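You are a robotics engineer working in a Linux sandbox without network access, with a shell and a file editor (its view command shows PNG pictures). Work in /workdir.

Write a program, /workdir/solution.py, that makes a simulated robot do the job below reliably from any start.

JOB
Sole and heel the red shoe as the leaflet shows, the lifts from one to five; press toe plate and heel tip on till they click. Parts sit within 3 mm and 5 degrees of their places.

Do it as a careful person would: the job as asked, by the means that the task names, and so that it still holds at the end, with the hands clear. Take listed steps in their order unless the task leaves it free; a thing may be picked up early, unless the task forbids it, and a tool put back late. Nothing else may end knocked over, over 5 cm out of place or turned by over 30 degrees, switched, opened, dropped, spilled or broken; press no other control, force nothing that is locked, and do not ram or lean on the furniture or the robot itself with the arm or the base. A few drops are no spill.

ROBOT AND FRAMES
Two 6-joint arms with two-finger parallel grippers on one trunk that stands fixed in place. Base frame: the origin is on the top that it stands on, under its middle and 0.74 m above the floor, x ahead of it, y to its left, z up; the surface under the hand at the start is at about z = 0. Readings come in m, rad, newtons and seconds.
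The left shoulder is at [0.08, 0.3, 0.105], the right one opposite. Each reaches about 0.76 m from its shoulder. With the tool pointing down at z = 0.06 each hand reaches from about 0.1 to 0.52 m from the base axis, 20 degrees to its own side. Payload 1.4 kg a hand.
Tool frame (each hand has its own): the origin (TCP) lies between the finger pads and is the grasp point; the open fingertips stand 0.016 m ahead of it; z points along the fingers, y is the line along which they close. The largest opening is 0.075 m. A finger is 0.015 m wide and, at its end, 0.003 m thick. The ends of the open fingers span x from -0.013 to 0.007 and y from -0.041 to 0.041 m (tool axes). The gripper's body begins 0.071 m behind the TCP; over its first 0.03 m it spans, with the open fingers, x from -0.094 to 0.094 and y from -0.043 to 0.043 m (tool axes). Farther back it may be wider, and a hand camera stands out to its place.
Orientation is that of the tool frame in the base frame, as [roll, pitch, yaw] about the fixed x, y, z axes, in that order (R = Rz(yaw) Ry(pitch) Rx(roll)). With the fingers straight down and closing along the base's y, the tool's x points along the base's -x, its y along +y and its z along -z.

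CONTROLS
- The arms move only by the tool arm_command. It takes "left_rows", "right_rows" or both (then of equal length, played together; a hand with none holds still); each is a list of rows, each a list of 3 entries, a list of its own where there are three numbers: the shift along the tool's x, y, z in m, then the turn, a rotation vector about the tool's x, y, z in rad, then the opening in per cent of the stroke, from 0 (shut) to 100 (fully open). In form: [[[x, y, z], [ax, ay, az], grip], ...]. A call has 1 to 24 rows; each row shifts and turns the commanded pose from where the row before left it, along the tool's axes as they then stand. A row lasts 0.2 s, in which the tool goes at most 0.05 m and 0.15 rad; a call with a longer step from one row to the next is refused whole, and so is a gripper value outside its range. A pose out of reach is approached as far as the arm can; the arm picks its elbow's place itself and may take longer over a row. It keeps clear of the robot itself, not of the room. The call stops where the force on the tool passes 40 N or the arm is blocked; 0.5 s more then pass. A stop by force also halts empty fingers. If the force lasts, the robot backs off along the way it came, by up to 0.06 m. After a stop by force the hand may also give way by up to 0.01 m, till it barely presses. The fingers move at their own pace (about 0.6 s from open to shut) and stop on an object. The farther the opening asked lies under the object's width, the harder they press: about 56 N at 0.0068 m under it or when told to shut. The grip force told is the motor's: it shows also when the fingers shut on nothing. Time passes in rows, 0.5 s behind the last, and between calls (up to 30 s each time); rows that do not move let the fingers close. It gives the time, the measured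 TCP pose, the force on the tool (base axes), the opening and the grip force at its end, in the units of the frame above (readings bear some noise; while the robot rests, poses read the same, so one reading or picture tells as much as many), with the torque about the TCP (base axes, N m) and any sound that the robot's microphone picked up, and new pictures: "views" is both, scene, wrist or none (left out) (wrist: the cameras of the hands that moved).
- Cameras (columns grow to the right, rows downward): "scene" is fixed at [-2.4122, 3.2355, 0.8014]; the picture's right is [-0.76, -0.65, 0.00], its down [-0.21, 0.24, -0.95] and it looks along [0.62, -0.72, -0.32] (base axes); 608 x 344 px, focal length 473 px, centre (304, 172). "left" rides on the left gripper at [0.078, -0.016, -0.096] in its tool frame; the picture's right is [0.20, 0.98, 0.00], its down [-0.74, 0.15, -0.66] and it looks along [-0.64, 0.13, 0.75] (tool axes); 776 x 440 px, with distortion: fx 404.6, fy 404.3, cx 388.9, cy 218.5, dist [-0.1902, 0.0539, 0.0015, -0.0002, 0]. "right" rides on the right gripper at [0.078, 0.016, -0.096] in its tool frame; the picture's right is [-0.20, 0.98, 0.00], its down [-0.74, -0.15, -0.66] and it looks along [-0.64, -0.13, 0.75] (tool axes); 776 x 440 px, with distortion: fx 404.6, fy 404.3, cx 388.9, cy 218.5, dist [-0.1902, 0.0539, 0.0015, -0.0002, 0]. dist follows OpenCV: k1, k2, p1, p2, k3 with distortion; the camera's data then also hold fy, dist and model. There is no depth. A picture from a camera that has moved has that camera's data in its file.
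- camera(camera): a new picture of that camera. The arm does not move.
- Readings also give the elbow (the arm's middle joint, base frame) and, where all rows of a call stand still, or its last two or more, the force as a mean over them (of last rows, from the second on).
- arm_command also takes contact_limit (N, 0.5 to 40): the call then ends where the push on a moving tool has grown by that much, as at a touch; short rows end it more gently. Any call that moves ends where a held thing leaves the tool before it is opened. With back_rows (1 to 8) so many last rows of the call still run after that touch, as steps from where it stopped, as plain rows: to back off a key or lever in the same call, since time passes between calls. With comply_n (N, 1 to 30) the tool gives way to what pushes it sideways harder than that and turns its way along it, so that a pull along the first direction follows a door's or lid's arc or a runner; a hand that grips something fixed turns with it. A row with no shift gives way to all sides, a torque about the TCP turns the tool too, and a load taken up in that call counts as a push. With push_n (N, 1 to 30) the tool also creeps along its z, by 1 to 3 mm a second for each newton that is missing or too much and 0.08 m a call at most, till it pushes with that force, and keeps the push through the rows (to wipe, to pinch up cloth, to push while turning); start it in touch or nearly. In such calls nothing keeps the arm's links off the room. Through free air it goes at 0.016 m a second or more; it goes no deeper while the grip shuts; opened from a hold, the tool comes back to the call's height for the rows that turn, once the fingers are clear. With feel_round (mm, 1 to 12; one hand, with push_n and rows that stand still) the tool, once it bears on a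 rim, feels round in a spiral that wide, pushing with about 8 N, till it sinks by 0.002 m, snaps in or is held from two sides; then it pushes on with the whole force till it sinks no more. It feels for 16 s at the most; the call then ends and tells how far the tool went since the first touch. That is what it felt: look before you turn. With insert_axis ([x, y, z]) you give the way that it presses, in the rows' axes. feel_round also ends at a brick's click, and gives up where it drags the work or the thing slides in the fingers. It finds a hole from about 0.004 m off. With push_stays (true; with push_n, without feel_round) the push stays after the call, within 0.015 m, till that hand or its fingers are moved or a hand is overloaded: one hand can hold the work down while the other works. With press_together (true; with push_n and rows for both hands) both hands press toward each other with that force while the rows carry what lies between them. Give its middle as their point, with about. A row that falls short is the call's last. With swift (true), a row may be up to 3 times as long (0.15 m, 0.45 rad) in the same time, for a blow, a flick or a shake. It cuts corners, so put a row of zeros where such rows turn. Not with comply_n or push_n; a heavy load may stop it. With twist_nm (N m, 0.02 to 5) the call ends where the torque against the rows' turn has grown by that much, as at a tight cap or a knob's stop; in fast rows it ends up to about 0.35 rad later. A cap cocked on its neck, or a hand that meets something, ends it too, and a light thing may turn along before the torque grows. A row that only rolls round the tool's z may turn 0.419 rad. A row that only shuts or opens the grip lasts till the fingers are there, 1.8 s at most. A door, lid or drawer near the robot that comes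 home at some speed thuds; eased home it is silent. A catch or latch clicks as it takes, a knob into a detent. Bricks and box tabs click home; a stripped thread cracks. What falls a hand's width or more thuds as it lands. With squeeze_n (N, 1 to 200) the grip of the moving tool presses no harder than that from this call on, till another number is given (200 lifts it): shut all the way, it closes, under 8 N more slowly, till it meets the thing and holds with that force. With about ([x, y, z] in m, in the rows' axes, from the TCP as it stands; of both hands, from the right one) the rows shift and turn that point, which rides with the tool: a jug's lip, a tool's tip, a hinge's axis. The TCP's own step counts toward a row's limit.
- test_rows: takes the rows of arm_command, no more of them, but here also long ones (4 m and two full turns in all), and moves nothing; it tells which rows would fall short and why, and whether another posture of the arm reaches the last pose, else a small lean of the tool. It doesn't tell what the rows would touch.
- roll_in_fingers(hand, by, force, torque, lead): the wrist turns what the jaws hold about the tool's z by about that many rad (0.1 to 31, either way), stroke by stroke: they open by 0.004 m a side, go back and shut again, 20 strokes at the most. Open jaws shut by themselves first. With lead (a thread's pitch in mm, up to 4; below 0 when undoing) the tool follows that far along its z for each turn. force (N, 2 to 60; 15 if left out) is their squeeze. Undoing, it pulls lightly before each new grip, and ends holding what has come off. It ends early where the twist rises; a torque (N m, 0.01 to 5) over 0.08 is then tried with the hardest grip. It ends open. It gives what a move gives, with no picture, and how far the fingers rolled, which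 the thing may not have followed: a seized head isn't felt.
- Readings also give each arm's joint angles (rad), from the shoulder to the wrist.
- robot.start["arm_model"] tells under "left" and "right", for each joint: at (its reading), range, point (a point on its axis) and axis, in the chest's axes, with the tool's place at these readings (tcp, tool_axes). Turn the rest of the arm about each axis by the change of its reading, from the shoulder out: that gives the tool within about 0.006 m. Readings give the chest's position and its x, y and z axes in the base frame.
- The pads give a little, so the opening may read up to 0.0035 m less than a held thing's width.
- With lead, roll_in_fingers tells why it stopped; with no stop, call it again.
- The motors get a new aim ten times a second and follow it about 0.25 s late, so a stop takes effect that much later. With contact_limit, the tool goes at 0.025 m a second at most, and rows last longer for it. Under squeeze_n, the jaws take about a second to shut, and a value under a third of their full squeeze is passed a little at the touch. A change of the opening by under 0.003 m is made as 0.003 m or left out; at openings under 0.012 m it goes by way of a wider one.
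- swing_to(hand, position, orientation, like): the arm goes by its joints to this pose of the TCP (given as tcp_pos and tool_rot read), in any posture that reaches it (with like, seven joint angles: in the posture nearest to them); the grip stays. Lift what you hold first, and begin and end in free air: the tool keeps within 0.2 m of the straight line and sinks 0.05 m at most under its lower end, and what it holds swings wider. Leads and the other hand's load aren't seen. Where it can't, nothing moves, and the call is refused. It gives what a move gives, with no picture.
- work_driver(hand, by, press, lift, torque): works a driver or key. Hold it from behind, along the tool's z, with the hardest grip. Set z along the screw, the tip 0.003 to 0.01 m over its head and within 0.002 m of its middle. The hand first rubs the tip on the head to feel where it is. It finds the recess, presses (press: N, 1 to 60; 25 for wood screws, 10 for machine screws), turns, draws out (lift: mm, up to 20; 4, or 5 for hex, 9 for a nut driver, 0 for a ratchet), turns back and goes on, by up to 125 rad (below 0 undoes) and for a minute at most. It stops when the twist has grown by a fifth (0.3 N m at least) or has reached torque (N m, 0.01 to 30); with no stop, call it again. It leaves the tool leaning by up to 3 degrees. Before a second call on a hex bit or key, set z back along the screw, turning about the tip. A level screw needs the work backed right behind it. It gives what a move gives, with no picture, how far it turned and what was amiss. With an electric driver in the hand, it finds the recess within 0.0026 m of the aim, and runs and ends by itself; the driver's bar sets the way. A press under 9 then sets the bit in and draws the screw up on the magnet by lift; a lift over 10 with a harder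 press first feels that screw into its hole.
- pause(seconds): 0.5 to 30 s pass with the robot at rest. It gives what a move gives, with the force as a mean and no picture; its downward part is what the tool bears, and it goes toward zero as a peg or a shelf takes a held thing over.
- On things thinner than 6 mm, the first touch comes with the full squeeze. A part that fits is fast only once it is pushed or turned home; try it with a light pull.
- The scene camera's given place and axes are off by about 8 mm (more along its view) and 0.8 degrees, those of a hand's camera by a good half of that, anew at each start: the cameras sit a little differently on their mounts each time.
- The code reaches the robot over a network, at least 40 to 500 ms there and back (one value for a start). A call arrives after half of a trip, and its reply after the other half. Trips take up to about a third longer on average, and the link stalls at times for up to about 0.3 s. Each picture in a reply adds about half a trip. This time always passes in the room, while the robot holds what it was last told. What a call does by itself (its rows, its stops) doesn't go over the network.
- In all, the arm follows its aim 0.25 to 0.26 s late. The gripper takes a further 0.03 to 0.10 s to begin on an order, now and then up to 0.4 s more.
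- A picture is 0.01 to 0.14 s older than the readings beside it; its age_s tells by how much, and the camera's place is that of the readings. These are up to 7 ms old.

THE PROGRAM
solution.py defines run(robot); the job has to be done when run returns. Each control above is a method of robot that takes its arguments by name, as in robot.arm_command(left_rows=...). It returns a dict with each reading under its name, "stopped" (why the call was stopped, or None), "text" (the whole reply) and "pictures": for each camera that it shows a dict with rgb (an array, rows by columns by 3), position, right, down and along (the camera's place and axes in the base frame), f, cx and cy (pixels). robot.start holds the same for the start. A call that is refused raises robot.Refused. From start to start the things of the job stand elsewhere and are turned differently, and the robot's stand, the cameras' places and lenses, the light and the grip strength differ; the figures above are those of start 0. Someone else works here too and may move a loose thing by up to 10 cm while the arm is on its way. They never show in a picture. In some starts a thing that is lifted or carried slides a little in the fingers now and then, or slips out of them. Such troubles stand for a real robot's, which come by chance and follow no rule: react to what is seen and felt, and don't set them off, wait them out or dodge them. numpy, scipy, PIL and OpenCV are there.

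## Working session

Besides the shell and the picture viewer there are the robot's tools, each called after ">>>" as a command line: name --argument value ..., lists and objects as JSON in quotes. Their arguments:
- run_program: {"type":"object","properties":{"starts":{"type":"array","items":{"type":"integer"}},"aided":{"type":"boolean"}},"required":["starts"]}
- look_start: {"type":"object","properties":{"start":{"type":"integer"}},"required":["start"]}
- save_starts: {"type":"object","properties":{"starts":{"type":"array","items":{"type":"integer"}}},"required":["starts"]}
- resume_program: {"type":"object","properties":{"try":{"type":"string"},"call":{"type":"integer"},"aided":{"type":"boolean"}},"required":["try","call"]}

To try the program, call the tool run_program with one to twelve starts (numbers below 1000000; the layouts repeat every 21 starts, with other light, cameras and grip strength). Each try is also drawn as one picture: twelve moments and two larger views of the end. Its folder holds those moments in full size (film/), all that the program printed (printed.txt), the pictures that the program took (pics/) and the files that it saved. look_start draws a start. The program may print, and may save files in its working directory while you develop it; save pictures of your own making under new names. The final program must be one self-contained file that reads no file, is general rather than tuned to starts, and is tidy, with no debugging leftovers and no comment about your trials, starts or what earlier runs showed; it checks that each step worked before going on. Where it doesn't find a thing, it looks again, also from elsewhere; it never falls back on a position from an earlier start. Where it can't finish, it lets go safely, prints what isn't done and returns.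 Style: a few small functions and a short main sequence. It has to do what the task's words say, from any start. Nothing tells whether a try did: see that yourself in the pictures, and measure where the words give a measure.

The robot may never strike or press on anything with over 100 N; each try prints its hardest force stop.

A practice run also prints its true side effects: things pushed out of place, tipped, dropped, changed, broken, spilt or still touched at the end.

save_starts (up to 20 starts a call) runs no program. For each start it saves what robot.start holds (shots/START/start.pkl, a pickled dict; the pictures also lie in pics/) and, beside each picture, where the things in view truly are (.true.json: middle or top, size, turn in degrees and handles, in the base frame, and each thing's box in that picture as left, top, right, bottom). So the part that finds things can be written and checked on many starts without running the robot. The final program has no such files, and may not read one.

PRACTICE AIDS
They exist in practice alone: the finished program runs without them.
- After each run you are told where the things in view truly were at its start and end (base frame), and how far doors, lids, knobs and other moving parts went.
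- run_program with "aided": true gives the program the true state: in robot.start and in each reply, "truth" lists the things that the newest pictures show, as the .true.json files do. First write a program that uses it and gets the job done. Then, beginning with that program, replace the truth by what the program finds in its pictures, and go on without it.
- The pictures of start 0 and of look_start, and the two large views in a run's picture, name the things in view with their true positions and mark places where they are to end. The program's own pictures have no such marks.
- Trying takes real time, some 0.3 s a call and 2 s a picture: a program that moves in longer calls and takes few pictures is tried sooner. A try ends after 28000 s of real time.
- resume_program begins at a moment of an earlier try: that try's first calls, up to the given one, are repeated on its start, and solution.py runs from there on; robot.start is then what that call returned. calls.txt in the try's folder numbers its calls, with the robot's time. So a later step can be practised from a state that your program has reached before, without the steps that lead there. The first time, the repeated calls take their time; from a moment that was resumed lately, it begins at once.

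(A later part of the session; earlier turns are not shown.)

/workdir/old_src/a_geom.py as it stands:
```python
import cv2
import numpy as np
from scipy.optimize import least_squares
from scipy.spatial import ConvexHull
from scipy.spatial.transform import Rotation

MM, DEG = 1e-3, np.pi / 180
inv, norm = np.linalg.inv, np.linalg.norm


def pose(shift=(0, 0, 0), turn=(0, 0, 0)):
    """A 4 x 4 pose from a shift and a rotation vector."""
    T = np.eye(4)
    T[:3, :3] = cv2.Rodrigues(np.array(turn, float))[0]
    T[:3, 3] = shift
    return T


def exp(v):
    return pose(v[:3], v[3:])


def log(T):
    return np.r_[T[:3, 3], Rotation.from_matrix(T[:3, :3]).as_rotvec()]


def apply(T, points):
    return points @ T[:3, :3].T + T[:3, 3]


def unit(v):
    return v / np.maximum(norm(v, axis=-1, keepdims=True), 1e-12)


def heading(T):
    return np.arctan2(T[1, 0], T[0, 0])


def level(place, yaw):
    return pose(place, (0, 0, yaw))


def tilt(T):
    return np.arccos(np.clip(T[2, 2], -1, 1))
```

```bash
cd /workdir; cat build.sh; wc -l src/*.py; cat src/a_geom.py src/b_shape.py
```

```text
#!/bin/bash
# ./build.sh [dev]
cd /workdir
python - "$@" <<'PY'
import glob,sys
fs=sorted(glob.glob('src/[a-y]_*.py'))+(['src/z_dev.py'] if 'dev' in sys.argv else [])
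s='\n\n\n'.join(open(f).read().strip('\n') for f in fs)+'\n'
for a in sys.argv[1:]:
    if a.endswith('.py'): s+=open(a).read()
open('solution.py','w').write(s);compile(s,'solution.py','exec');print(len(s.split('\n')),'lines')
PY
   89 src/a_geom.py
  238 src/b_shape.py
  220 src/c_vision.py
  165 src/d_arm.py
  222 src/e_world.py
   58 src/f_route.py
  328 src/g_job.py
  104 src/z_dev.py
 1424 total
"""Sole and heel the red shoe.

The hand cameras fit edge models of the shoe, the parts and the fingers. All sightings together calibrate the
arms as the work goes on. The left hand sets every part; the right hand brings it those that it cannot reach.
"""
from collections import namedtuple
from functools import lru_cache
from itertools import combinations, product
from types import SimpleNamespace

import cv2
import numpy as np
from scipy.linalg import block_diag
from scipy.spatial import ConvexHull
from scipy.spatial.transform import Rotation

MM, DEG = 1e-3, np.pi / 180
inv, norm = np.linalg.inv, np.linalg.norm


class Failed(Exception):
    """A step that could not be done."""


class Lost(Failed):
    """A part is not where it should be."""


# ---------------------------------------------------------------- poses

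def pose(shift=(0, 0, 0), turn=(0, 0, 0)):
    """A 4 x 4 pose from a shift and a rotation vector."""
    T = np.eye(4)
    T[:3, :3] = cv2.Rodrigues(np.array(turn, float))[0]
    T[:3, 3] = shift
    return T


def exp(v):
    return pose(v[:3], v[3:])


def log(T):
    R = T[:3, :3]
    sine = np.array([R[2, 1] - R[1, 2], R[0, 2] - R[2, 0], R[1, 0] - R[0, 1]]) / 2
    angle = np.arctan2(norm(sine), (R.trace() - 1) / 2)
    return np.r_[T[:3, 3], angle * unit(sine) if angle < 3 else Rotation.from_matrix(R).as_rotvec()]


def adjoint(T):
    """Carries a small motion from the frame T into the frame that T is given in."""
    (x, y, z), A = T[:3, 3], np.zeros((6, 6))
    A[:3, :3] = A[3:, 3:] = T[:3, :3]
    A[:3, 3:] = np.array([[0, -z, y], [z, 0, -x], [-y, x, 0]]) @ T[:3, :3]
    return A


def apply(T, points):
    return points @ T[:3, :3].T + T[:3, 3]


def unit(v):
    return v / np.maximum(norm(v, axis=-1, keepdims=True), 1e-12)


def level(place, yaw):
    return pose(place, (0, 0, yaw))


def up(height):
    return pose((0, 0, height))


def heading(T):
    return np.arctan2(T[1, 0], T[0, 0])


def tilt(T):
    return np.arccos(np.clip(T[2, 2], -1, 1))


def pointing(yaw, lean):
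    """The tool pointing down, its camera facing along yaw and its fingers leaning forward by lean."""
    return level((0, 0, 0), yaw) @ pose(turn=(0, np.pi - lean, 0))


def spread(shift, turn):
    """Six sizes of a motion, from mm and degrees."""
    return np.r_[np.broadcast_to(shift, 3) * MM, np.broadcast_to(turn, 3) * DEG]
# ---------------------------------------------------------------- shapes

class Shape:
    """Edge points and convex solids of a thing. It is drawn in mm and kept in m."""

    def __init__(self):
        self.points, self.tangents, self.walls = np.zeros((3, 0, 3))
        self.radii, self.owners, self.solids = np.zeros(0), np.zeros(0, int), []

    def line(self, corners, wall=0, radius=0., gap=2., owner=0):
        """Edges through the corners. With a wall they show only from that side (1: right, -1: left)."""
        corners = np.array(corners, float) * MM
        for a, b in zip(corners, corners[1:]):
            n = max(1, round(norm(b - a) / MM / gap))
            self.points = np.r_[self.points, a + (np.arange(n)[:, None] + 0.5) / n * (b - a)]
            self.tangents = np.r_[self.tangents, [unit(b - a)] * n]
            self.walls = np.r_[self.walls, [wall * unit(np.cross(b - a, [0, 0, 1]))] * n]
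            self.radii = np.r_[self.radii, [radius * MM] * n]
            self.owners = np.r_[self.owners, [owner] * n]
        return self

    def ring(self, x, y, z, radius, owner=0):
        angles = np.linspace(0, 2 * np.pi, 13)
        return self.line([(x + radius * np.cos(a), y + radius * np.sin(a), z) for a in angles], gap=9, owner=owner)

    def solid(self, corners):
        corners = np.array(corners, float) * MM
        self.solids.append((0, np.unique(ConvexHull(corners).equations.round(5), axis=0), corners))
        return self

    def add(self, other, T):
        """Take in another shape that stands at T."""
        first = 1 + self.owners.max(initial=-1)
        self.points = np.r_[self.points, apply(T, other.points)]
        self.tangents = np.r_[self.tangents, other.tangents @ T[:3, :3].T]
        self.walls = np.r_[self.walls, other.walls @ T[:3, :3].T]
        self.radii, self.owners = np.r_[self.radii, other.radii], np.r_[self.owners, other.owners + first]
        self.solids += [(owner + first, planes @ inv(T), apply(T, corners)) for owner, planes, corners in other.solids]
        return self

    def distances(self, points):
        """About how far each of the points is from the solids."""
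        return np.min([(points @ planes[:, :3].T + planes[:, 3]).max(1) for _, planes, _ in self.solids], axis=0)


# The shoe's frame: the origin is the foot of the rear heel pin, x points to the toe, z up.
BENDS, SHOE_HEIGHT, BLOCK_HEIGHT, BOARD_HEIGHT = (42.1, 114), 118.7 * MM, 20 * MM, 8 * MM
HEEL_PINS, TOE_PINS = [(0, 0), (24, 0)], [(189.2, 4.6), (189.2, -16.5)]
WELT = [(-22.2, -0.6), (-21.8, -5.3), (-20.9, -10), (-15.7, -15), (-7.1, -18.8), (1.9, -21.3), (11.5, -23.4),
        (23.7, -24.4), (38.4, -25), (62.4, -24.7), (74.8, -27.3), (102.1, -34.5), (121, -38.9), (136, -41.1),
        (148, -40.3), (161.9, -38.7), (174.2, -36.4), (187.9, -31.4), (197.3, -26.5), (202.9, -21.5), (205.7, -15.9),
        (206.5, -6.4), (205.6, 3.1), (202.5, 9.2), (195.9, 15.7), (184.6, 22.1), (173, 27.5), (160.6, 31.1),
        (148.5, 33.9), (135.7, 36.3), (120.5, 35.9), (104, 34.1), (89.5, 32.1), (62.5, 27.7), (38.2, 26.5),
        (23.7, 25.2), (11.5, 23.4), (1.9, 20.8), (-6.4, 17.9), (-14, 14.3), (-19, 10.4), (-21.3, 6.5)]
POCKET = [(128.8, -26.8), (131.8, -29.7), (145.8, -29.2), (160, -27.6), (170.8, -25.6), (179.4, -22.7), (181.4, -20.7),
          (181.4, 10.6), (180, 13.1), (171, 17.4), (160.4, 20.7), (146.4, 24), (134.8, 26.2), (131.1, 25.6),
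          (128.9, 23.4)]
TOE = [(181.1, -32.2), (189.6, -28.7), (196.7, -24.8), (201.5, -20.5), (204.2, -15.5), (205, -6.2), (204.1, 2.8),
       (201.4, 8.2), (194.3, 14.9), (181.2, 22.3)]
HEEL = [(0.005, 0.06), (0.019, 0.274), (0.06, 0.421), (0.137, 0.568), (0.252, 0.708), (0.396, 0.838), (0.538, 0.937),
        (0.747, 0.984), (1, 1)]


def rise(x):
    """The height of the welt along the shoe."""
    return np.interp(x, BENDS, (0, 33.9))


def draped(outline, height):
    """A closed outline laid over the welt at a height, with corners at its bends."""
    outline, corners = np.array(outline, float), []
    for a, b in zip(outline, np.roll(outline, -1, 0)):
        cuts = sorted((x - a[0]) / (b[0] - a[0]) for x in BENDS if (a[0] - x) * (b[0] - x) < 0)
        corners += [a + t * (b - a) for t in [0, *cuts]]
    corners = np.array(corners + corners[:1])
    return np.c_[corners, rise(corners[:, 0]) + height]


def sections(corners):
    """The corners of the heel, the waist and the forepart."""
    limits = (-np.inf, *BENDS, np.inf)
    parts = [corners[(corners[:, 0] > a - 1e-6) & (corners[:, 0] < b + 1e-6)] for a, b in zip(limits, limits[1:])]
    return [part for part in parts if len(part) > 2]


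def strip(x0, x1, half, r):
    """The outline of a strip with rounded corners."""
    centres = [(x1 - r, half - r), (x0 + r, half - r), (x0 + r, r - half), (x1 - r, r - half)]
    return [(x + r * np.cos(a), y + r * np.sin(a)) for k, (x, y) in enumerate(centres)
            for a in (np.arange(4) * 30 + k * 90) * DEG]


def inset(outline, by):
    outline = np.array(outline)
    inward = unit(np.roll(outline, -1, 0) - outline) @ [[0, 1], [-1, 0]]
    both = inward + np.roll(inward, 1, 0)
    return outline + by * both / (both * inward).sum(1, keepdims=True)


def heel_outline(back, half):
    side = np.array(HEEL) * (38 - back, half) + (back, 0)
    return np.r_[side * (1, -1), side[::-1]]


def boxes(*spans):
    """A shape of boxes, each given by its spans along x, y and z."""
    shape = Shape()
    for span in spans:
        shape.solid(list(product(*span)))
    return shape


def shoe_shape():
    shape, welt = boxes(((-6, 120), (-43, 40), (-119, -108))), draped(WELT, 0)
    shape.line(welt).line(welt - (0, 0, 3.85), wall=1)
    for hollow in strip(15, 123.9, 8.8, 4.6), POCKET:
        shape.line(draped(hollow, 0)).line(draped(hollow, -3.8), wall=-1)
    for (pins, foot, top, radius), side in product([(HEEL_PINS, 4, 36, 1.95), (TOE_PINS, 37, 41, 1.45)], (1, -1)):
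        for x, y in pins:
            shape.line([(x, y, foot), (x, y, top)], radius=radius * side, owner=1)
    for x, y in product((3.9, 110.1), (-32.5, 29.5)):
        shape.ring(x, y, -106.8, 4.95, owner=2)
    for top in sections(welt - (0, 0, 1)):
        shape.solid(np.r_[top, np.c_[top[:, :2], np.interp(top[:, 0], (80, 150, 208), (-62, -15, 12))]])
    return shape.solid([(30 + 20 * np.cos(a), 20 * np.sin(a), z) for a, z in product(range(6), (-60, -103))])


PINS = boxes(((-2, 2), (-2, 2), (0, 39)), ((22, 26), (-2, 2), (0, 39)))
SOLE_BOARD = boxes(((-130, 130), (-115, 115), (0, 8)), ((-100, -60), (43, 77), (0, 20)), ((34, 84), (39, 80), (0, 54)),
                   ((-103, -90), (-67, -33), (0, 20)), ((-7, -1), (-67, -33), (0, 54)), ((38, 64), (-63, -37), (0, 20)),
                   ((104, 118), (-64, -36), (0, 20)))
HEEL_BOARD = boxes(((-88, 88), (-125, 125), (0, 8)),
                   *[((x - 17, x + 17), (y - 13, y + 13), (0, 20)) for x, y in product((-46, 46), (-85, 0, 85))])


def finger_shape(width):
    """The outlines of the fingers and the solids of the gripper, in the tool's frame."""
    shape, half = Shape(), width / MM / 2
    for side in 1, -1:
        def place(corners):
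            return [(x, side * (y + half), z) for x, y, z in corners]
        shape.line(place([(7.2, 20.6, -42.4), (7.1, 7.62, -11), (7, 2.82, 16.05), (7, 0, 16.05), (-3.8, 0, 16),
                          (-16.9, 0.07, 1.8), (-50.8, 2.45, -35.2)]), gap=1.5)
        shape.solid(place([(x, y, 16) for x, y in product((7, -3.8), (0, 2.8))]
                          + [(7, 1, -11), (7, 7.6, -11), (-28.6, 1, -11), (-28.6, 5, -11)]))
        shape.solid(place([(7, 1, -11), (7, 7.6, -11), (-28.6, 1, -11), (-28.6, 5, -11), (7, 24, -50), (7, 26, -62),
                           (7, 3, -62), (-75, 3, -62), (-75, 8, -62)]))
        shape.solid(place(product((-5, 9), (-half - 25, 27), (-80, -64))))
    return shape.solid(list(product((-94, 7), (-45, 45), (-100, -71))))


@lru_cache
def hand_points(width):
    """Points all over the hand with its motor and camera, in the tool's frame, and the room that each one needs."""
    body = boxes(((-70, 12), (-43, 43), (-100, -71)), ((-45, 28), (-28, 28), (-190, -100)), ((60, 100), (-38, 38), (-130, -84)))
    solids = finger_shape(width).solids[:-1] + body.solids
    points = np.concatenate([np.linspace(a, b, 13) for _, _, corners in solids for a, b in combinations(corners, 2)])
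    cells = (points / np.where(points[:, 2:] > 0, 0.002, 0.009)).round()
    points = points[np.unique(np.c_[cells, points[:, 2] > 0], axis=0, return_index=True)[1]]
    return points, np.interp(points[:, 2], (-0.05, 0.005), (0.007, 0.0015))


Grip = namedtuple("Grip", "pose hold width")
BITE = 1.4 * MM


class Part:
    """A part of the kit. Its frame lies on its underside, at the first of its holds.

    floor: the height of the underside over the welt once it is seated.
    holds: places in the shoe's frame where it can be pinched, and whether across the shoe. It is set by the first.
    entry, rim: how far over its seat it meets its pins, and then a rim or further pins.
    colour: the logarithms of red over green, blue over green, and green.
    home: its board and its place on that.
    """

    def __init__(self, name, outline, thick, floor, holes, holds, entry, rim, colour, home, clicks=False):
        self.name, self.colour, self.clicks, self.across = name, np.array(colour), clicks, holds[0][2]
        self.thick, self.entry, self.rim = thick * MM, entry * MM, rim * MM

        def underside(x, y):
            return np.array([x, y, rise(x) + floor]) * MM

        self.seat = pose(underside(*holds[0][:2]))
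        shape, top = Shape(), draped(outline, floor + thick)
        shape.line(top).line(top - (0, 0, thick), wall=1)
        for x, y in holes:
            shape.ring(x, y, rise(x) + floor + thick, 2.15 if clicks else 2.5)
        for corners in sections(top):
            shape.solid(np.r_[corners, corners - (0, 0, thick)])
        self.shape = Shape().add(shape, inv(self.seat))
        self.face = apply(inv(self.seat), draped(inset(outline, 3), floor + thick) * MM)
        self.pins = np.array([underside(x, y) - self.seat[:3, 3] for x, y in holes]).reshape(-1, 3)
        self.foot = -self.shape.points[:, 2].min()
        self.board, self.home = home[0], pose((home[1] * MM, home[2] * MM, BLOCK_HEIGHT + self.foot))
        self.holds = [self.pinch(inv(self.seat) @ level(underside(x, y), np.pi if across else np.pi / 2))
                      for x, y, across in holds]

    def pinch(self, frame):
        """Centre a frame between fingers that close along its y; give it with the width there."""
        points = apply(inv(frame), self.shape.points)
        sides = points[np.abs(points[:, 0]) < 5 * MM, 1]
        return frame @ pose((0, (sides.min() + sides.max()) / 2, 0)), np.ptp(sides)

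    def grip(self, lean, cant=0, hold=0, turn=0):
        """The tool's pose in the part's frame. The fingertips end a bite above the underside, or lower if canted."""
        frame, width = self.holds[hold]
        T = frame @ level((0, 0, 0), turn) @ pose(turn=(cant, 0, 0)) @ pointing(0, lean) @ pose((-2 * MM, 0, -16 * MM))
        x, _, z = apply(self.seat @ T, np.array([(7, 0, 16), (-3.8, 0, 16)]) * MM).T - self.seat[:3, 3:] * [[0], [0], [1]]
        over = z - (rise(x / MM) - rise(self.seat[0, 3] / MM)) * MM
        return Grip(up(BITE - over.min() - abs(np.tan(cant)) * width / 2) @ T, frame, width)

    def setting_grips(self):
        """The grips in which it can be set, the best first."""
        return [self.grip((-lean if self.across else lean) * DEG) for lean in (15, 18, 21, 24, 28, 32, 12)]


def heel_part(name, back, half, thick, floor, holes, colour, home):
    return Part(name, heel_outline(back, half), thick, floor, holes, [((38 + back) / 2, 0, False), (30, 0, True)],
                39.3 - floor, 2, colour, (HEEL_BOARD, *home), clicks=not holes)


SHANK = Part("shank", strip(16.1, 122.8, 7.9, 3.8), 3.45, -3.8, HEEL_PINS[1:], [(58, 0, True), (90, 0, True), (33, 0, True)],
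             43.1, 3.8, (-0.03, 0.04, 4.95), (SOLE_BOARD, -65.3, -49.6))
CORK = Part("cork filler", inset(POCKET, 1.2), 3.65, -3.8, [], [(155, -3, False), (142, -2, True)],
            3.8, 3.8, (0.39, -0.56, 4.6), (SOLE_BOARD, 52.5, -49.3))
SOLE = Part("sole", inset(WELT, -0.5), 4.87, 0.15, HEEL_PINS + TOE_PINS, [(58, 1.2, True), (33, 0.6, True)],
            39.2, 9, (0.27, -0.4, 5.05), (SOLE_BOARD, -35, 63.4))
TOE_PLATE = Part("toe plate", TOE, 4.05, 5.15, TOE_PINS, [(193, -6, False), (184, -5, True)],
                 4, 0, (0.26, -1.4, 4.55), (SOLE_BOARD, 112.8, -49.6), clicks=True)
LIFTS = [heel_part("lift 1", -23, 25, 5.9, 5.15, HEEL_PINS, (0.63, -0.56, 3.9), (42.3, 0)),
         heel_part("lift 2", -21.7, 23.8, 5.9, 11.15, HEEL_PINS, (0.1, -0.19, 5.26), (-49.3, -85.5)),
         heel_part("lift 3", -20.5, 22.6, 5.9, 17.2, HEEL_PINS, (1.24, -0.17, 3.75), (-49.6, 85)),
         heel_part("lift 4", -19.4, 21.65, 5.9, 23.2, HEEL_PINS, (0.32, -0.49, 4.88), (43.3, -85.3)),
         heel_part("lift 5", -18.1, 20.4, 5.9, 29.25, HEEL_PINS, (0.02, -0.02, 4.7), (-48.6, 0))]
HEEL_TIP = heel_part("heel tip", -17.1, 19.2, 6.35, 35.4, [], (0.06, 0.1, 2.95), (44, 85.2))
HEEL_PARTS = [*LIFTS, HEEL_TIP]
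PARTS = [SHANK, CORK, SOLE, TOE_PLATE, *HEEL_PARTS]
```

```bash
cd /workdir; cat src/c_vision.py src/d_arm.py
```

```text
# ---------------------------------------------------------------- pictures

FOCAL, CENTRE, CANVAS = 404.6, np.array([480., 270.]), (960, 540)
LENS = np.array([[FOCAL, 0, CENTRE[0]], [0, FOCAL, CENTRE[1]], [0, 0, 1]])
LOOSE = spread(3, 3)
Fit = namedtuple("Fit", "pose support share info")


def project(points):
    return FOCAL * points[..., :2] / np.maximum(points[..., 2:], 0.02) + CENTRE


def rates(T, points, normals):
    """By how many pixels the edge points of a shape at T move along their normals, for each small motion of it."""
    X = apply(T, points)
    pull = FOCAL / X[:, 2:] * np.c_[normals, -(normals * X[:, :2]).sum(1) / X[:, 2]] @ T[:3, :3]
    return np.c_[pull, np.cross(points, pull)]


def pixels(image, uv):
    u, v = np.moveaxis(np.rint(uv).clip(0, np.array(CANVAS) - 1).astype(int), -1, 0)
    return image[v, u]


def suits(part, rgb):
    """How well colours suit a part, from 0 to 1."""
    red, green, blue = np.moveaxis(np.log(rgb + 10), -1, 0)
    slack = (0.12, 0.2, 0.4) + 0.25 * np.r_[np.abs(part.colour[:2]) + (part.colour[2] < 3.3), 0]
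    return 1 / (1 + norm((np.stack([red - green, blue - green, green], -1) - part.colour) / slack, axis=-1) ** 4 / 60)


def meet(eye, uv, height):
    """Where the rays of a camera through these pixels meet a level plane."""
    rays = np.c_[(uv - CENTRE) / FOCAL, np.ones(len(uv))] @ eye[:3, :3].T
    return eye[:3, 3] + rays * (height - eye[2, 3]) / np.minimum(rays[:, 2:], -0.01)


def distinct(moves, scores, apart, count):
    """The best moves, no two of them near each other."""
    moves, best = moves[np.argsort(-scores)[:20000]], []
    while len(moves) and len(best) < count:
        best.append(moves[0])
        moves = moves[(np.abs(moves - moves[0]) > apart).any(1)]
    return np.array(best)


def hidden(points, eye, planes, margin):
    """Which points the eye cannot see for a convex solid, given by its planes."""
    out = points @ planes[:, :3].T + planes[:, 3] - margin
    rate = (eye - points) @ planes[:, :3].T
    t = -out / np.where(np.abs(rate) < 1e-9, 1e-9, rate)
    enter = np.where(rate <= -1e-9, t, 0).max(1).clip(0)
    return enter < np.where(rate > -1e-9, t, 1).min(1).clip(None, 1)


class View:
    """An undistorted hand camera picture with its colour gradients. Poses are in the camera's frame."""

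    def __init__(self, picture):
        lens = np.array([[picture["f"], 0, picture["cx"]], [0, picture["fy"], picture["cy"]], [0, 0, 1]])
        maps = cv2.initUndistortRectifyMap(lens, np.array(picture["dist"], float), None, LENS, CANVAS, cv2.CV_32FC1)
        raw = picture["rgb"].astype(np.float32)
        self.rgb = cv2.remap(raw, *maps, cv2.INTER_CUBIC, borderMode=cv2.BORDER_REPLICATE).clip(0, 255)
        covered = cv2.remap(np.ones(raw.shape[:2], np.uint8), *maps, cv2.INTER_NEAREST)
        self.inside = cv2.erode(covered, np.ones((9, 9))) > 0
        smooth, light = cv2.GaussianBlur(self.rgb, (0, 0), 0.7), 32 * (cv2.GaussianBlur(self.rgb, (0, 0), 8) + 30)
        self.gx, self.gy = cv2.Scharr(smooth, -1, 1, 0) / light, cv2.Scharr(smooth, -1, 0, 1) / light
        self.blockers, self.maps = [], {}

    def unblocked(self, X, blockers):
        """Which points lie in the picture with nothing in front of them."""
        seen = pixels(self.inside, project(X)) & (X[:, 2] > 0.03)
        for shape, T in [*self.blockers, *blockers]:
            back = inv(T)
            for _, planes, _ in shape.solids:
                seen[seen] = ~hidden(apply(back, X[seen]), back[:3, 3], planes, 0.7 * MM)
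        return seen

    def edges(self, shape, T, blockers=()):
        """The shape's edge points in sight, and the normals of the edges in the picture."""
        eye = inv(T)[:3, 3]
        sight = unit(eye - shape.points)
        points = shape.points + shape.radii[:, None] * unit(np.cross(shape.tangents, sight))
        X = apply(T, points)
        seen = self.unblocked(X, blockers) & ((shape.walls * sight).sum(1) >= 0.2 * norm(shape.walls, axis=1))
        for owner, planes, _ in shape.solids:
            k = seen & (shape.owners != owner)
            seen[k] = ~hidden(points[k], eye, planes, 0.2 * MM)
        along = project(X + 1e-4 * shape.tangents @ T[:3, :3].T) - project(X)
        return points[seen], unit(along[seen] @ [[0, 1], [-1, 0]])

    def profile(self, uv, normals, reach):
        """At half-pixel steps along each normal: the strength of the nearest edge, its offset and its firmness."""
        steps = np.arange(-reach - 0.5, reach + 0.6, 0.5)
        grid = (uv[:, None] + steps[:, None] * normals[:, None]).astype(np.float32)
        gx, gy = (cv2.remap(g, grid, None, cv2.INTER_CUBIC) for g in (self.gx, self.gy))
        nx, ny = normals.T[:, :, None, None]
        power = norm(gx * nx + gy * ny, axis=2)
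        firm = (power - norm(gy * nx - gx * ny, axis=2)).clip(0)[:, 1:-1]
        a, b, c = power[:, :-2], power[:, 1:-1], power[:, 2:]
        peak = (b >= a) & (b > c) & (b > 0.3 * cv2.dilate(power, np.ones((1, 11)))[:, 1:-1])
        offsets = steps[1:-1] + (0.25 * (a - c) / np.minimum(a - 2 * b + c, -1e-9)).clip(-0.5, 0.5)
        return b, offsets, peak * firm ** 2 / (firm ** 2 + 0.03 ** 2)

    def measure(self, uv, normals, reach):
        """Offset and firmness of the best edge along each normal, nearer ones being preferred."""
        power, offsets, firm = self.profile(uv, normals, reach + 0.5)
        best = np.arange(len(uv)), (firm * power ** 0.3 * np.exp(-(offsets / reach) ** 2)).argmax(1)
        return offsets[best], firm[best]

    def refine(self, shape, T, sigma, blockers=(), prior=None, reaches=(2, 2)):
        """Pull the pose T onto the picture's edges, held softly to the prior pose."""
        prior, hold = T if prior is None else prior, np.diag(1 / sigma ** 2)
        for reach in reaches:
            points, normals = self.edges(shape, T, blockers)
            if len(points) < 15:
                return Fit(T, 0., 0, np.zeros((6, 6)))
            uv = project(apply(T, points))
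            offsets, firm = self.measure(uv, normals, reach)
            target = (uv * normals).sum(1) + offsets
            for _ in range(3):
                miss, J = target - (project(apply(T, points)) * normals).sum(1), rates(T, points, normals)
                weight = 0.5 * firm / (1 + (miss / (0.3 * reach)) ** 2)
                info = J.T * weight @ J
                T = T @ exp(np.linalg.solve(info + hold, J.T @ (weight * miss) - hold @ log(inv(prior) @ T)))
        support = firm * np.exp(-(miss / 1.2) ** 2)
        return Fit(T, support.mean(), len(points) / min((~shape.walls.any(1)).sum(), 500), info)

    def lock(self, shape, T, doubt, blockers=()):
        """The likeliest pose of a shape that is expected at T with the covariance doubt."""
        rng, root = np.random.default_rng(0), np.linalg.cholesky(doubt)
        points, normals = self.edges(shape, T, blockers)
        if len(points) < 15:
            return T
        points, normals = points[::len(points) // 300 + 1], normals[::len(points) // 300 + 1]
        J = (rates(T, points, normals) @ root).astype(np.float32)
        off = norm(J, axis=1).mean()
        if off > 7:
            return self.search(shape, T, rng.normal(size=(min(int(4 * off ** 2.5), 20000), 6)) @ root.T, blockers)[0].pose
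        firm, moves = self.profile(project(apply(T, points)), normals, 25)[2], np.zeros((1, 6))
        for scatter, count in (1.3, 2500), (0.5, 30), (0.3, 30), (0.2, 30), (0.1, 30):
            moves = np.r_[moves, (moves[:, None] + scatter * rng.normal(size=(len(moves), count, 6))).reshape(-1, 6)]
            near = np.exp(-(np.subtract.outer(*[np.arange(101) / 2] * 2) / max(1.2, 0.3 * scatter * off)) ** 2)
            at = (2 * moves.astype(np.float32) @ J.T + 50.5).clip(0, 100).astype(np.int32)
            score = 60 * (firm @ near).clip(0, 1)[np.arange(len(J)), at].mean(1) - (moves ** 2).sum(1) / 2
            moves = moves[np.argsort(-score)[:30]]
        return T @ exp(root @ moves[0])

    def track(self, shape, T, doubt, blockers=()):
        """The fit, by this picture alone, of a shape that is expected at T with the covariance doubt."""
        return self.refine(shape, self.lock(shape, T, doubt, blockers), LOOSE, blockers)

    def check(self, shape, T, tight, wide):
        """The fit of a shape that ought to be at T, and whether it plainly is elsewhere."""
        near, far = (self.refine(shape, self.lock(shape, T, np.diag(sigma ** 2)), sigma, prior=T) for sigma in (tight, wide))
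        return (far, True) if far.support > near.support + 0.08 else (near, False)

    def response(self, blur):
        """For eight directions, how near each pixel is to an edge across that direction."""
        if not self.maps:
            self.maps[0] = []
            xx, xy, yy = ((a * b) @ np.ones(3, np.float32) for a, b in
                          [(self.gx, self.gx), (self.gx, self.gy), (self.gy, self.gy)])
            for angle in np.arange(8) * np.pi / 8:
                c, s = float(np.cos(angle)), float(np.sin(angle))
                across = (c * c * xx + 2 * c * s * xy + s * s * yy).clip(0)
                firm = (np.sqrt(across) - 1.5 * np.sqrt((xx + yy - across).clip(0))).clip(0)
                self.maps[0].append(cv2.blur(firm ** 2 / (firm ** 2 + 0.03 ** 2), (3, 3)) * self.inside)
        if blur not in self.maps:
            near = [cv2.GaussianBlur(cv2.dilate(firm, np.ones((blur, blur))), (0, 0), blur / 2) for firm in self.maps[0]]
            clutter = cv2.blur(sum(near) / 8, (21, 21))
            self.maps[blur] = np.stack([firm - clutter for firm in near], -1)
        return self.maps[blur]

    def free(self, blockers):
        """Mask of the picture outside the blockers."""
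        mask = self.inside.astype(np.uint8)
        for shape, T in [*self.blockers, *blockers]:
            for _, _, corners in shape.solids:
                outline = cv2.convexHull(project(apply(T, corners)).clip(-3000, 3000).astype(np.int32))
                cv2.fillConvexPoly(mask, outline, 0)
        return cv2.erode(mask, np.ones((7, 7))) > 0

    def scores(self, shape, T, moves, blur, free, count=60):
        """How well the shape's outline lies on edges, for many moves away from the pose T."""
        if len(moves) > 4000:
            return np.concatenate([self.scores(shape, T, some, blur, free, count) for some in np.array_split(moves, 4)])
        always = np.flatnonzero(~shape.walls.any(1) & (shape.radii == 0))
        k = always[np.linspace(0, len(always) - 1, count).astype(int)]
        R = (T[:3, :3] @ Rotation.from_rotvec(moves[:, 3:]).as_matrix()).astype(np.float32).reshape(-1, 3)
        X, D = ((R @ v[k].T.astype(np.float32)).reshape(-1, 3, count) for v in (shape.points, shape.tangents))
        X += apply(T, moves[:, :3]).astype(np.float32)[:, :, None]
        x, y = (X[:, i] / np.maximum(X[:, 2], 0.02) for i in (0, 1))
        way = np.rint(np.arctan2(D[:, 0] - x * D[:, 2], y * D[:, 2] - D[:, 1]) * (8 / np.pi)).astype(np.int32) & 7
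        u, v = ((FOCAL * w + size / 2 + 0.5).clip(0, size - 1).astype(np.int32) for w, size in zip((x, y), CANVAS))
        at = v * CANVAS[0] + u
        seen = free.ravel()[at]
        return (self.response(blur).ravel()[at * 8 + way] * seen).sum(1) / (0.6 * seen.sum(1) + 0.4 * count)

    def search(self, shape, T, moves, blockers=(), sigma=LOOSE, keep=3):
        """Fits of the shape, the best first, starting from many moves away from the pose T."""
        rng, free, scatter = np.random.default_rng(0), self.free(blockers), moves.std(0) + 1e-6
        centre, size = moves.mean(0), np.ptp(shape.points, axis=0).max()
        pixel = np.median(norm(apply(T, moves[:, :3]), axis=1)) / FOCAL * np.r_[1, 1, 1, [2 / size] * 3]
        moves = distinct(moves, self.scores(shape, T, moves, 9, free, 36), 14 * pixel, 20 * keep)
        for blur in (9, 5, 5, 3, 3):
            near = moves[:, None] + rng.normal(size=(len(moves), 30, 6)) * 0.6 * np.minimum(blur * pixel, scatter)
            near[:, 0] = moves
            score = self.scores(shape, T, near.reshape(-1, 6), blur, free).reshape(len(moves), -1)
            moves, score = near[np.arange(len(moves)), score.argmax(1)], score.max(1)
        fits = [self.refine(shape, T @ exp(move), sigma, blockers, T @ exp(np.where(scatter > sigma, move, centre)),
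                            (6, 4, 3, 2, 2))
                for move in distinct(moves, score, np.maximum(5 * pixel, scatter / 5), keep)]
        return sorted(fits, key=lambda fit: -fit.support * min(fit.share, 0.6))

    def colour(self, part, T, blockers=()):
        """The colour of the part's face at T."""
        X = apply(T, np.r_[part.face, 0.9 * part.face + 0.1 * np.roll(part.face, len(part.face) // 2, 0)])
        X = X[self.unblocked(X, blockers)]
        return np.median(pixels(self.rgb, project(X)), axis=0) if len(X) > 3 else np.array([0., 255, 0])
# ---------------------------------------------------------------- arms

def camera_pose(picture):
    axes = np.transpose([picture[key] for key in ("right", "down", "along")])
    return pose(picture["position"], Rotation.from_matrix(axes).as_rotvec())


class Arm:
    """One arm. Poses of its tool are true ones: the readings put right by the calibration."""

    MASSES = np.array([0, 0, 1.15, 0.73, 0.22, 0.4, 0.7])
    SOFTNESS = np.array([0, 0.04, 0.03, 0.7, 0.8, 0.29]) * DEG
    PLAY = np.array([0.08, 0.03, 0.01, 0.01, 0.045, 0.055]) * DEG

    def __init__(self, robot, hand):
        self.robot, self.hand, start = robot, hand, robot.start
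        model = start["arm_model"][hand]
        self.moving = np.ptp(model["range"], axis=1) > 0.1
        self.at, self.limits, points, axes = (np.array(model[key])[self.moving] for key in ("at", "range", "point", "axis"))
        self.points, self.axes = points + start["chest position"], unit(axes)
        turn = Rotation.from_matrix(np.transpose(model["tool_axes"])).as_rotvec()
        self.home = pose(np.add(model["tcp"], start["chest position"]), turn)
        self.base, self.offsets, self.flange, self.local = np.eye(4), np.zeros(6), np.eye(4), np.eye(4)
        self.q, self.slack, self.opening = None, np.zeros(6), 100
        self.held, self.grasp, self.anchor, self.span = None, None, None, 0
        self.heard, self.bias = "", np.eye(4)
        self.read(start)
        self.aim = self.reading
        self.mount = self.told_mount = inv(self.reading) @ camera_pose(start["pictures"][hand])

    def chain(self, q):
        """The tool's pose, the joints' twists and the torques of the arm's weight."""
        T, axes, points = np.eye(4), [], []
        for axis, point, angle in zip(self.axes, self.points, q - self.at):
            axes.append(T[:3, :3] @ axis)
            points.append(apply(T, point))
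            joint = pose(turn=axis * angle)
            joint[:3, 3] = point - joint[:3, :3] @ point
            T = T @ joint
        T, axes, points = T @ self.home, np.array(axes), np.array(points)
        levers = np.r_[points, [apply(T, np.array([0.01, 0, -0.1]))]] - points[:, None]
        moments = (np.triu(np.tile(self.MASSES, (6, 1)))[:, :, None] * levers).sum(1)
        torques = 9.81 * (axes[:, 1] * moments[:, 0] - axes[:, 0] * moments[:, 1])
        return T, np.c_[np.cross(points, axes), axes].T, torques

    def joints(self, T, q):
        """The joint angles near q that give a pose; None where there are none."""
        for _ in range(50):
            now, twists, _ = self.chain(q)
            miss = log(inv(now) @ T)
            if np.abs(miss).max() < 1e-5:
                return q
            J = adjoint(inv(now)) @ twists
            step = np.linalg.solve(J.T @ J + 1e-6 * np.eye(6), J.T @ miss)
            q = q + step * min(1, 0.4 / np.abs(step).max())
        return None

    def read(self, reply):
        told = {key[len(self.hand) + 1:]: value for key, value in reply.items() if key.startswith(self.hand)}
        self.force, self.width = np.array(told["ft_force"]), told["grip_width"]
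        turn = Rotation.from_euler("xyz", told["tool_rot"]).as_rotvec()
        self.told = pose(told["tcp_pos"], turn)
        self.stand(self.told @ self.bias, np.array(told["joint angles"])[self.moving])

    def stand(self, reading, angles):
        """Take in a reading of the tool's pose, and reckon how the joints bend and where they stand in their play."""
        q = self.joints(reading, angles)
        q = angles if q is None else q
        self.slack = (self.slack - (q - (q if self.q is None else self.q))).clip(-self.PLAY, self.PLAY)
        self.reading, self.q, self.bent = reading, q, q + self.slack + self.SOFTNESS * self.chain(q)[2]

    def tool(self, q=None):
        """The tool's true pose, now or at other joint readings."""
        bent = self.bent if q is None else q + self.SOFTNESS * self.chain(q)[2]
        return self.base @ self.chain(bent + self.offsets)[0] @ self.flange @ self.local

    def camera(self):
        return self.tool() @ self.mount

    def solve(self, T, q=None):
        """The joint readings at which the tool truly stands at T; None where there are none."""
        q = self.joints(inv(self.base) @ T @ inv(self.flange @ self.local), self.at if q is None else q)
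        return None if q is None else q - self.offsets - self.SOFTNESS * self.chain(q - self.offsets)[2]

    def nearest(self, T, spare=0.015):
        """The joint readings for T, cut back to the joints' limits."""
        q = self.solve(T, self.q)
        if q is None:
            raise Failed(f"the {self.hand} hand cannot reach a place")
        return q.clip(self.limits[:, 0] + spare, self.limits[:, 1] - spare)

    def margin(self, T):
        """How far the joints stay from their limits with the tool at T."""
        q = self.solve(T)
        return -1 if q is None else min((q - self.limits[:, 0]).min(), (self.limits[:, 1] - q).min())

    def reaches(self, *poses):
        """Whether the arm can go through these poses without meeting itself."""
        way = [self.aim] + [self.chain(self.nearest(T))[0] for T in poses]
        return "fall short" not in self.robot.test_rows(**{self.hand + "_rows": self.rows(way)})["text"]

    def rows(self, way):
        steps = [log(inv(a) @ b) for a, b in zip(way, way[1:])]
        return [[step[:3].tolist(), step[3:].tolist(), self.opening] for step in steps]

    def send(self, rows, **options):
        """Play the rows; tell whether they ran to their end."""
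        for first in range(0, len(rows), 24):
            reply = self.robot.arm_command(**{self.hand + "_rows": rows[first:first + 24]}, views="none", **options)
            self.read(reply)
            self.heard += str(reply.get("heard", ""))
            stopped = reply["stopped"] or any("out of reach" in key for key in reply)
            self.aim = self.reading if stopped else self.aim
            if self.held and self.width < self.span - 9 * MM:
                raise Lost(f"The {self.held.name} slipped from the fingers.")
            if stopped:
                return False
        return True

    def follow(self, way, **options):
        """Go along poses as they read."""
        self.aim = way[-1]
        return self.send(self.rows(way), **options)

    def swing(self, *stations, pace=0.03):
        """Go by the joints through the stations."""
        way = [self.chain(self.q)[0]]
        for a, b in zip((self.q, *stations), stations):
            fine = [self.chain(q)[0] for q in np.linspace(a, b, 9)]
            steps = np.array([log(inv(A) @ B) for A, B in zip(fine, fine[1:])])
            count = int(8 * max(norm(steps[:, :3], axis=1).max() / pace, norm(steps[:, 3:], axis=1).max() / 0.13)) + 1
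            way += [self.chain(q)[0] for q in np.linspace(a, b, count + 1)[1:]]
        return self.follow(way)

    def line(self, start, end, pace, **options):
        step = log(inv(start) @ end)
        count = int(max(norm(step[:3]) / pace, norm(step[3:]) / 0.08)) + 1
        return self.follow([start @ exp(step * t) for t in np.linspace(0, 1, count + 1)], **options)

    def go(self, T, gain=0.7, pace=0.01, **options):
        """Go straight to a pose, making up the given share of what the last move fell short by."""
        q = self.nearest(T)
        q = q - (self.slack + self.q - q).clip(-self.PLAY, self.PLAY)
        return self.line(self.aim @ exp(gain * log(inv(self.aim) @ self.reading)), self.chain(q)[0], pace, **options)

    def shift(self, by, pace=0.01, **options):
        """Shift the commanded pose, which may lie beyond a touch."""
        turn = self.aim[:3, :3] @ self.tool()[:3, :3].T
        return self.line(self.aim, pose(turn @ by) @ self.aim, pace, **options)

    def open(self, width, **options):
        """Set the opening of the fingers."""
        self.opening = float(np.clip(100 * width / 0.075, 0, 100))
        self.send([[[0, 0, 0], [0, 0, 0], self.opening]] * 2, **options)

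    def press(self, force):
        """Push straight down, feeling round for the way in."""
        self.send(self.rows([self.aim] * 4), push_n=force, feel_round=3, insert_axis=(-self.tool()[2, :3]).tolist())
        self.aim = self.reading

    def picture(self):
        picture = self.robot.camera(camera=self.hand)["pictures"][self.hand]
        self.stand(camera_pose(picture) @ inv(self.told_mount), self.q)
        self.bias = inv(self.told) @ self.reading
        return View(picture)
```

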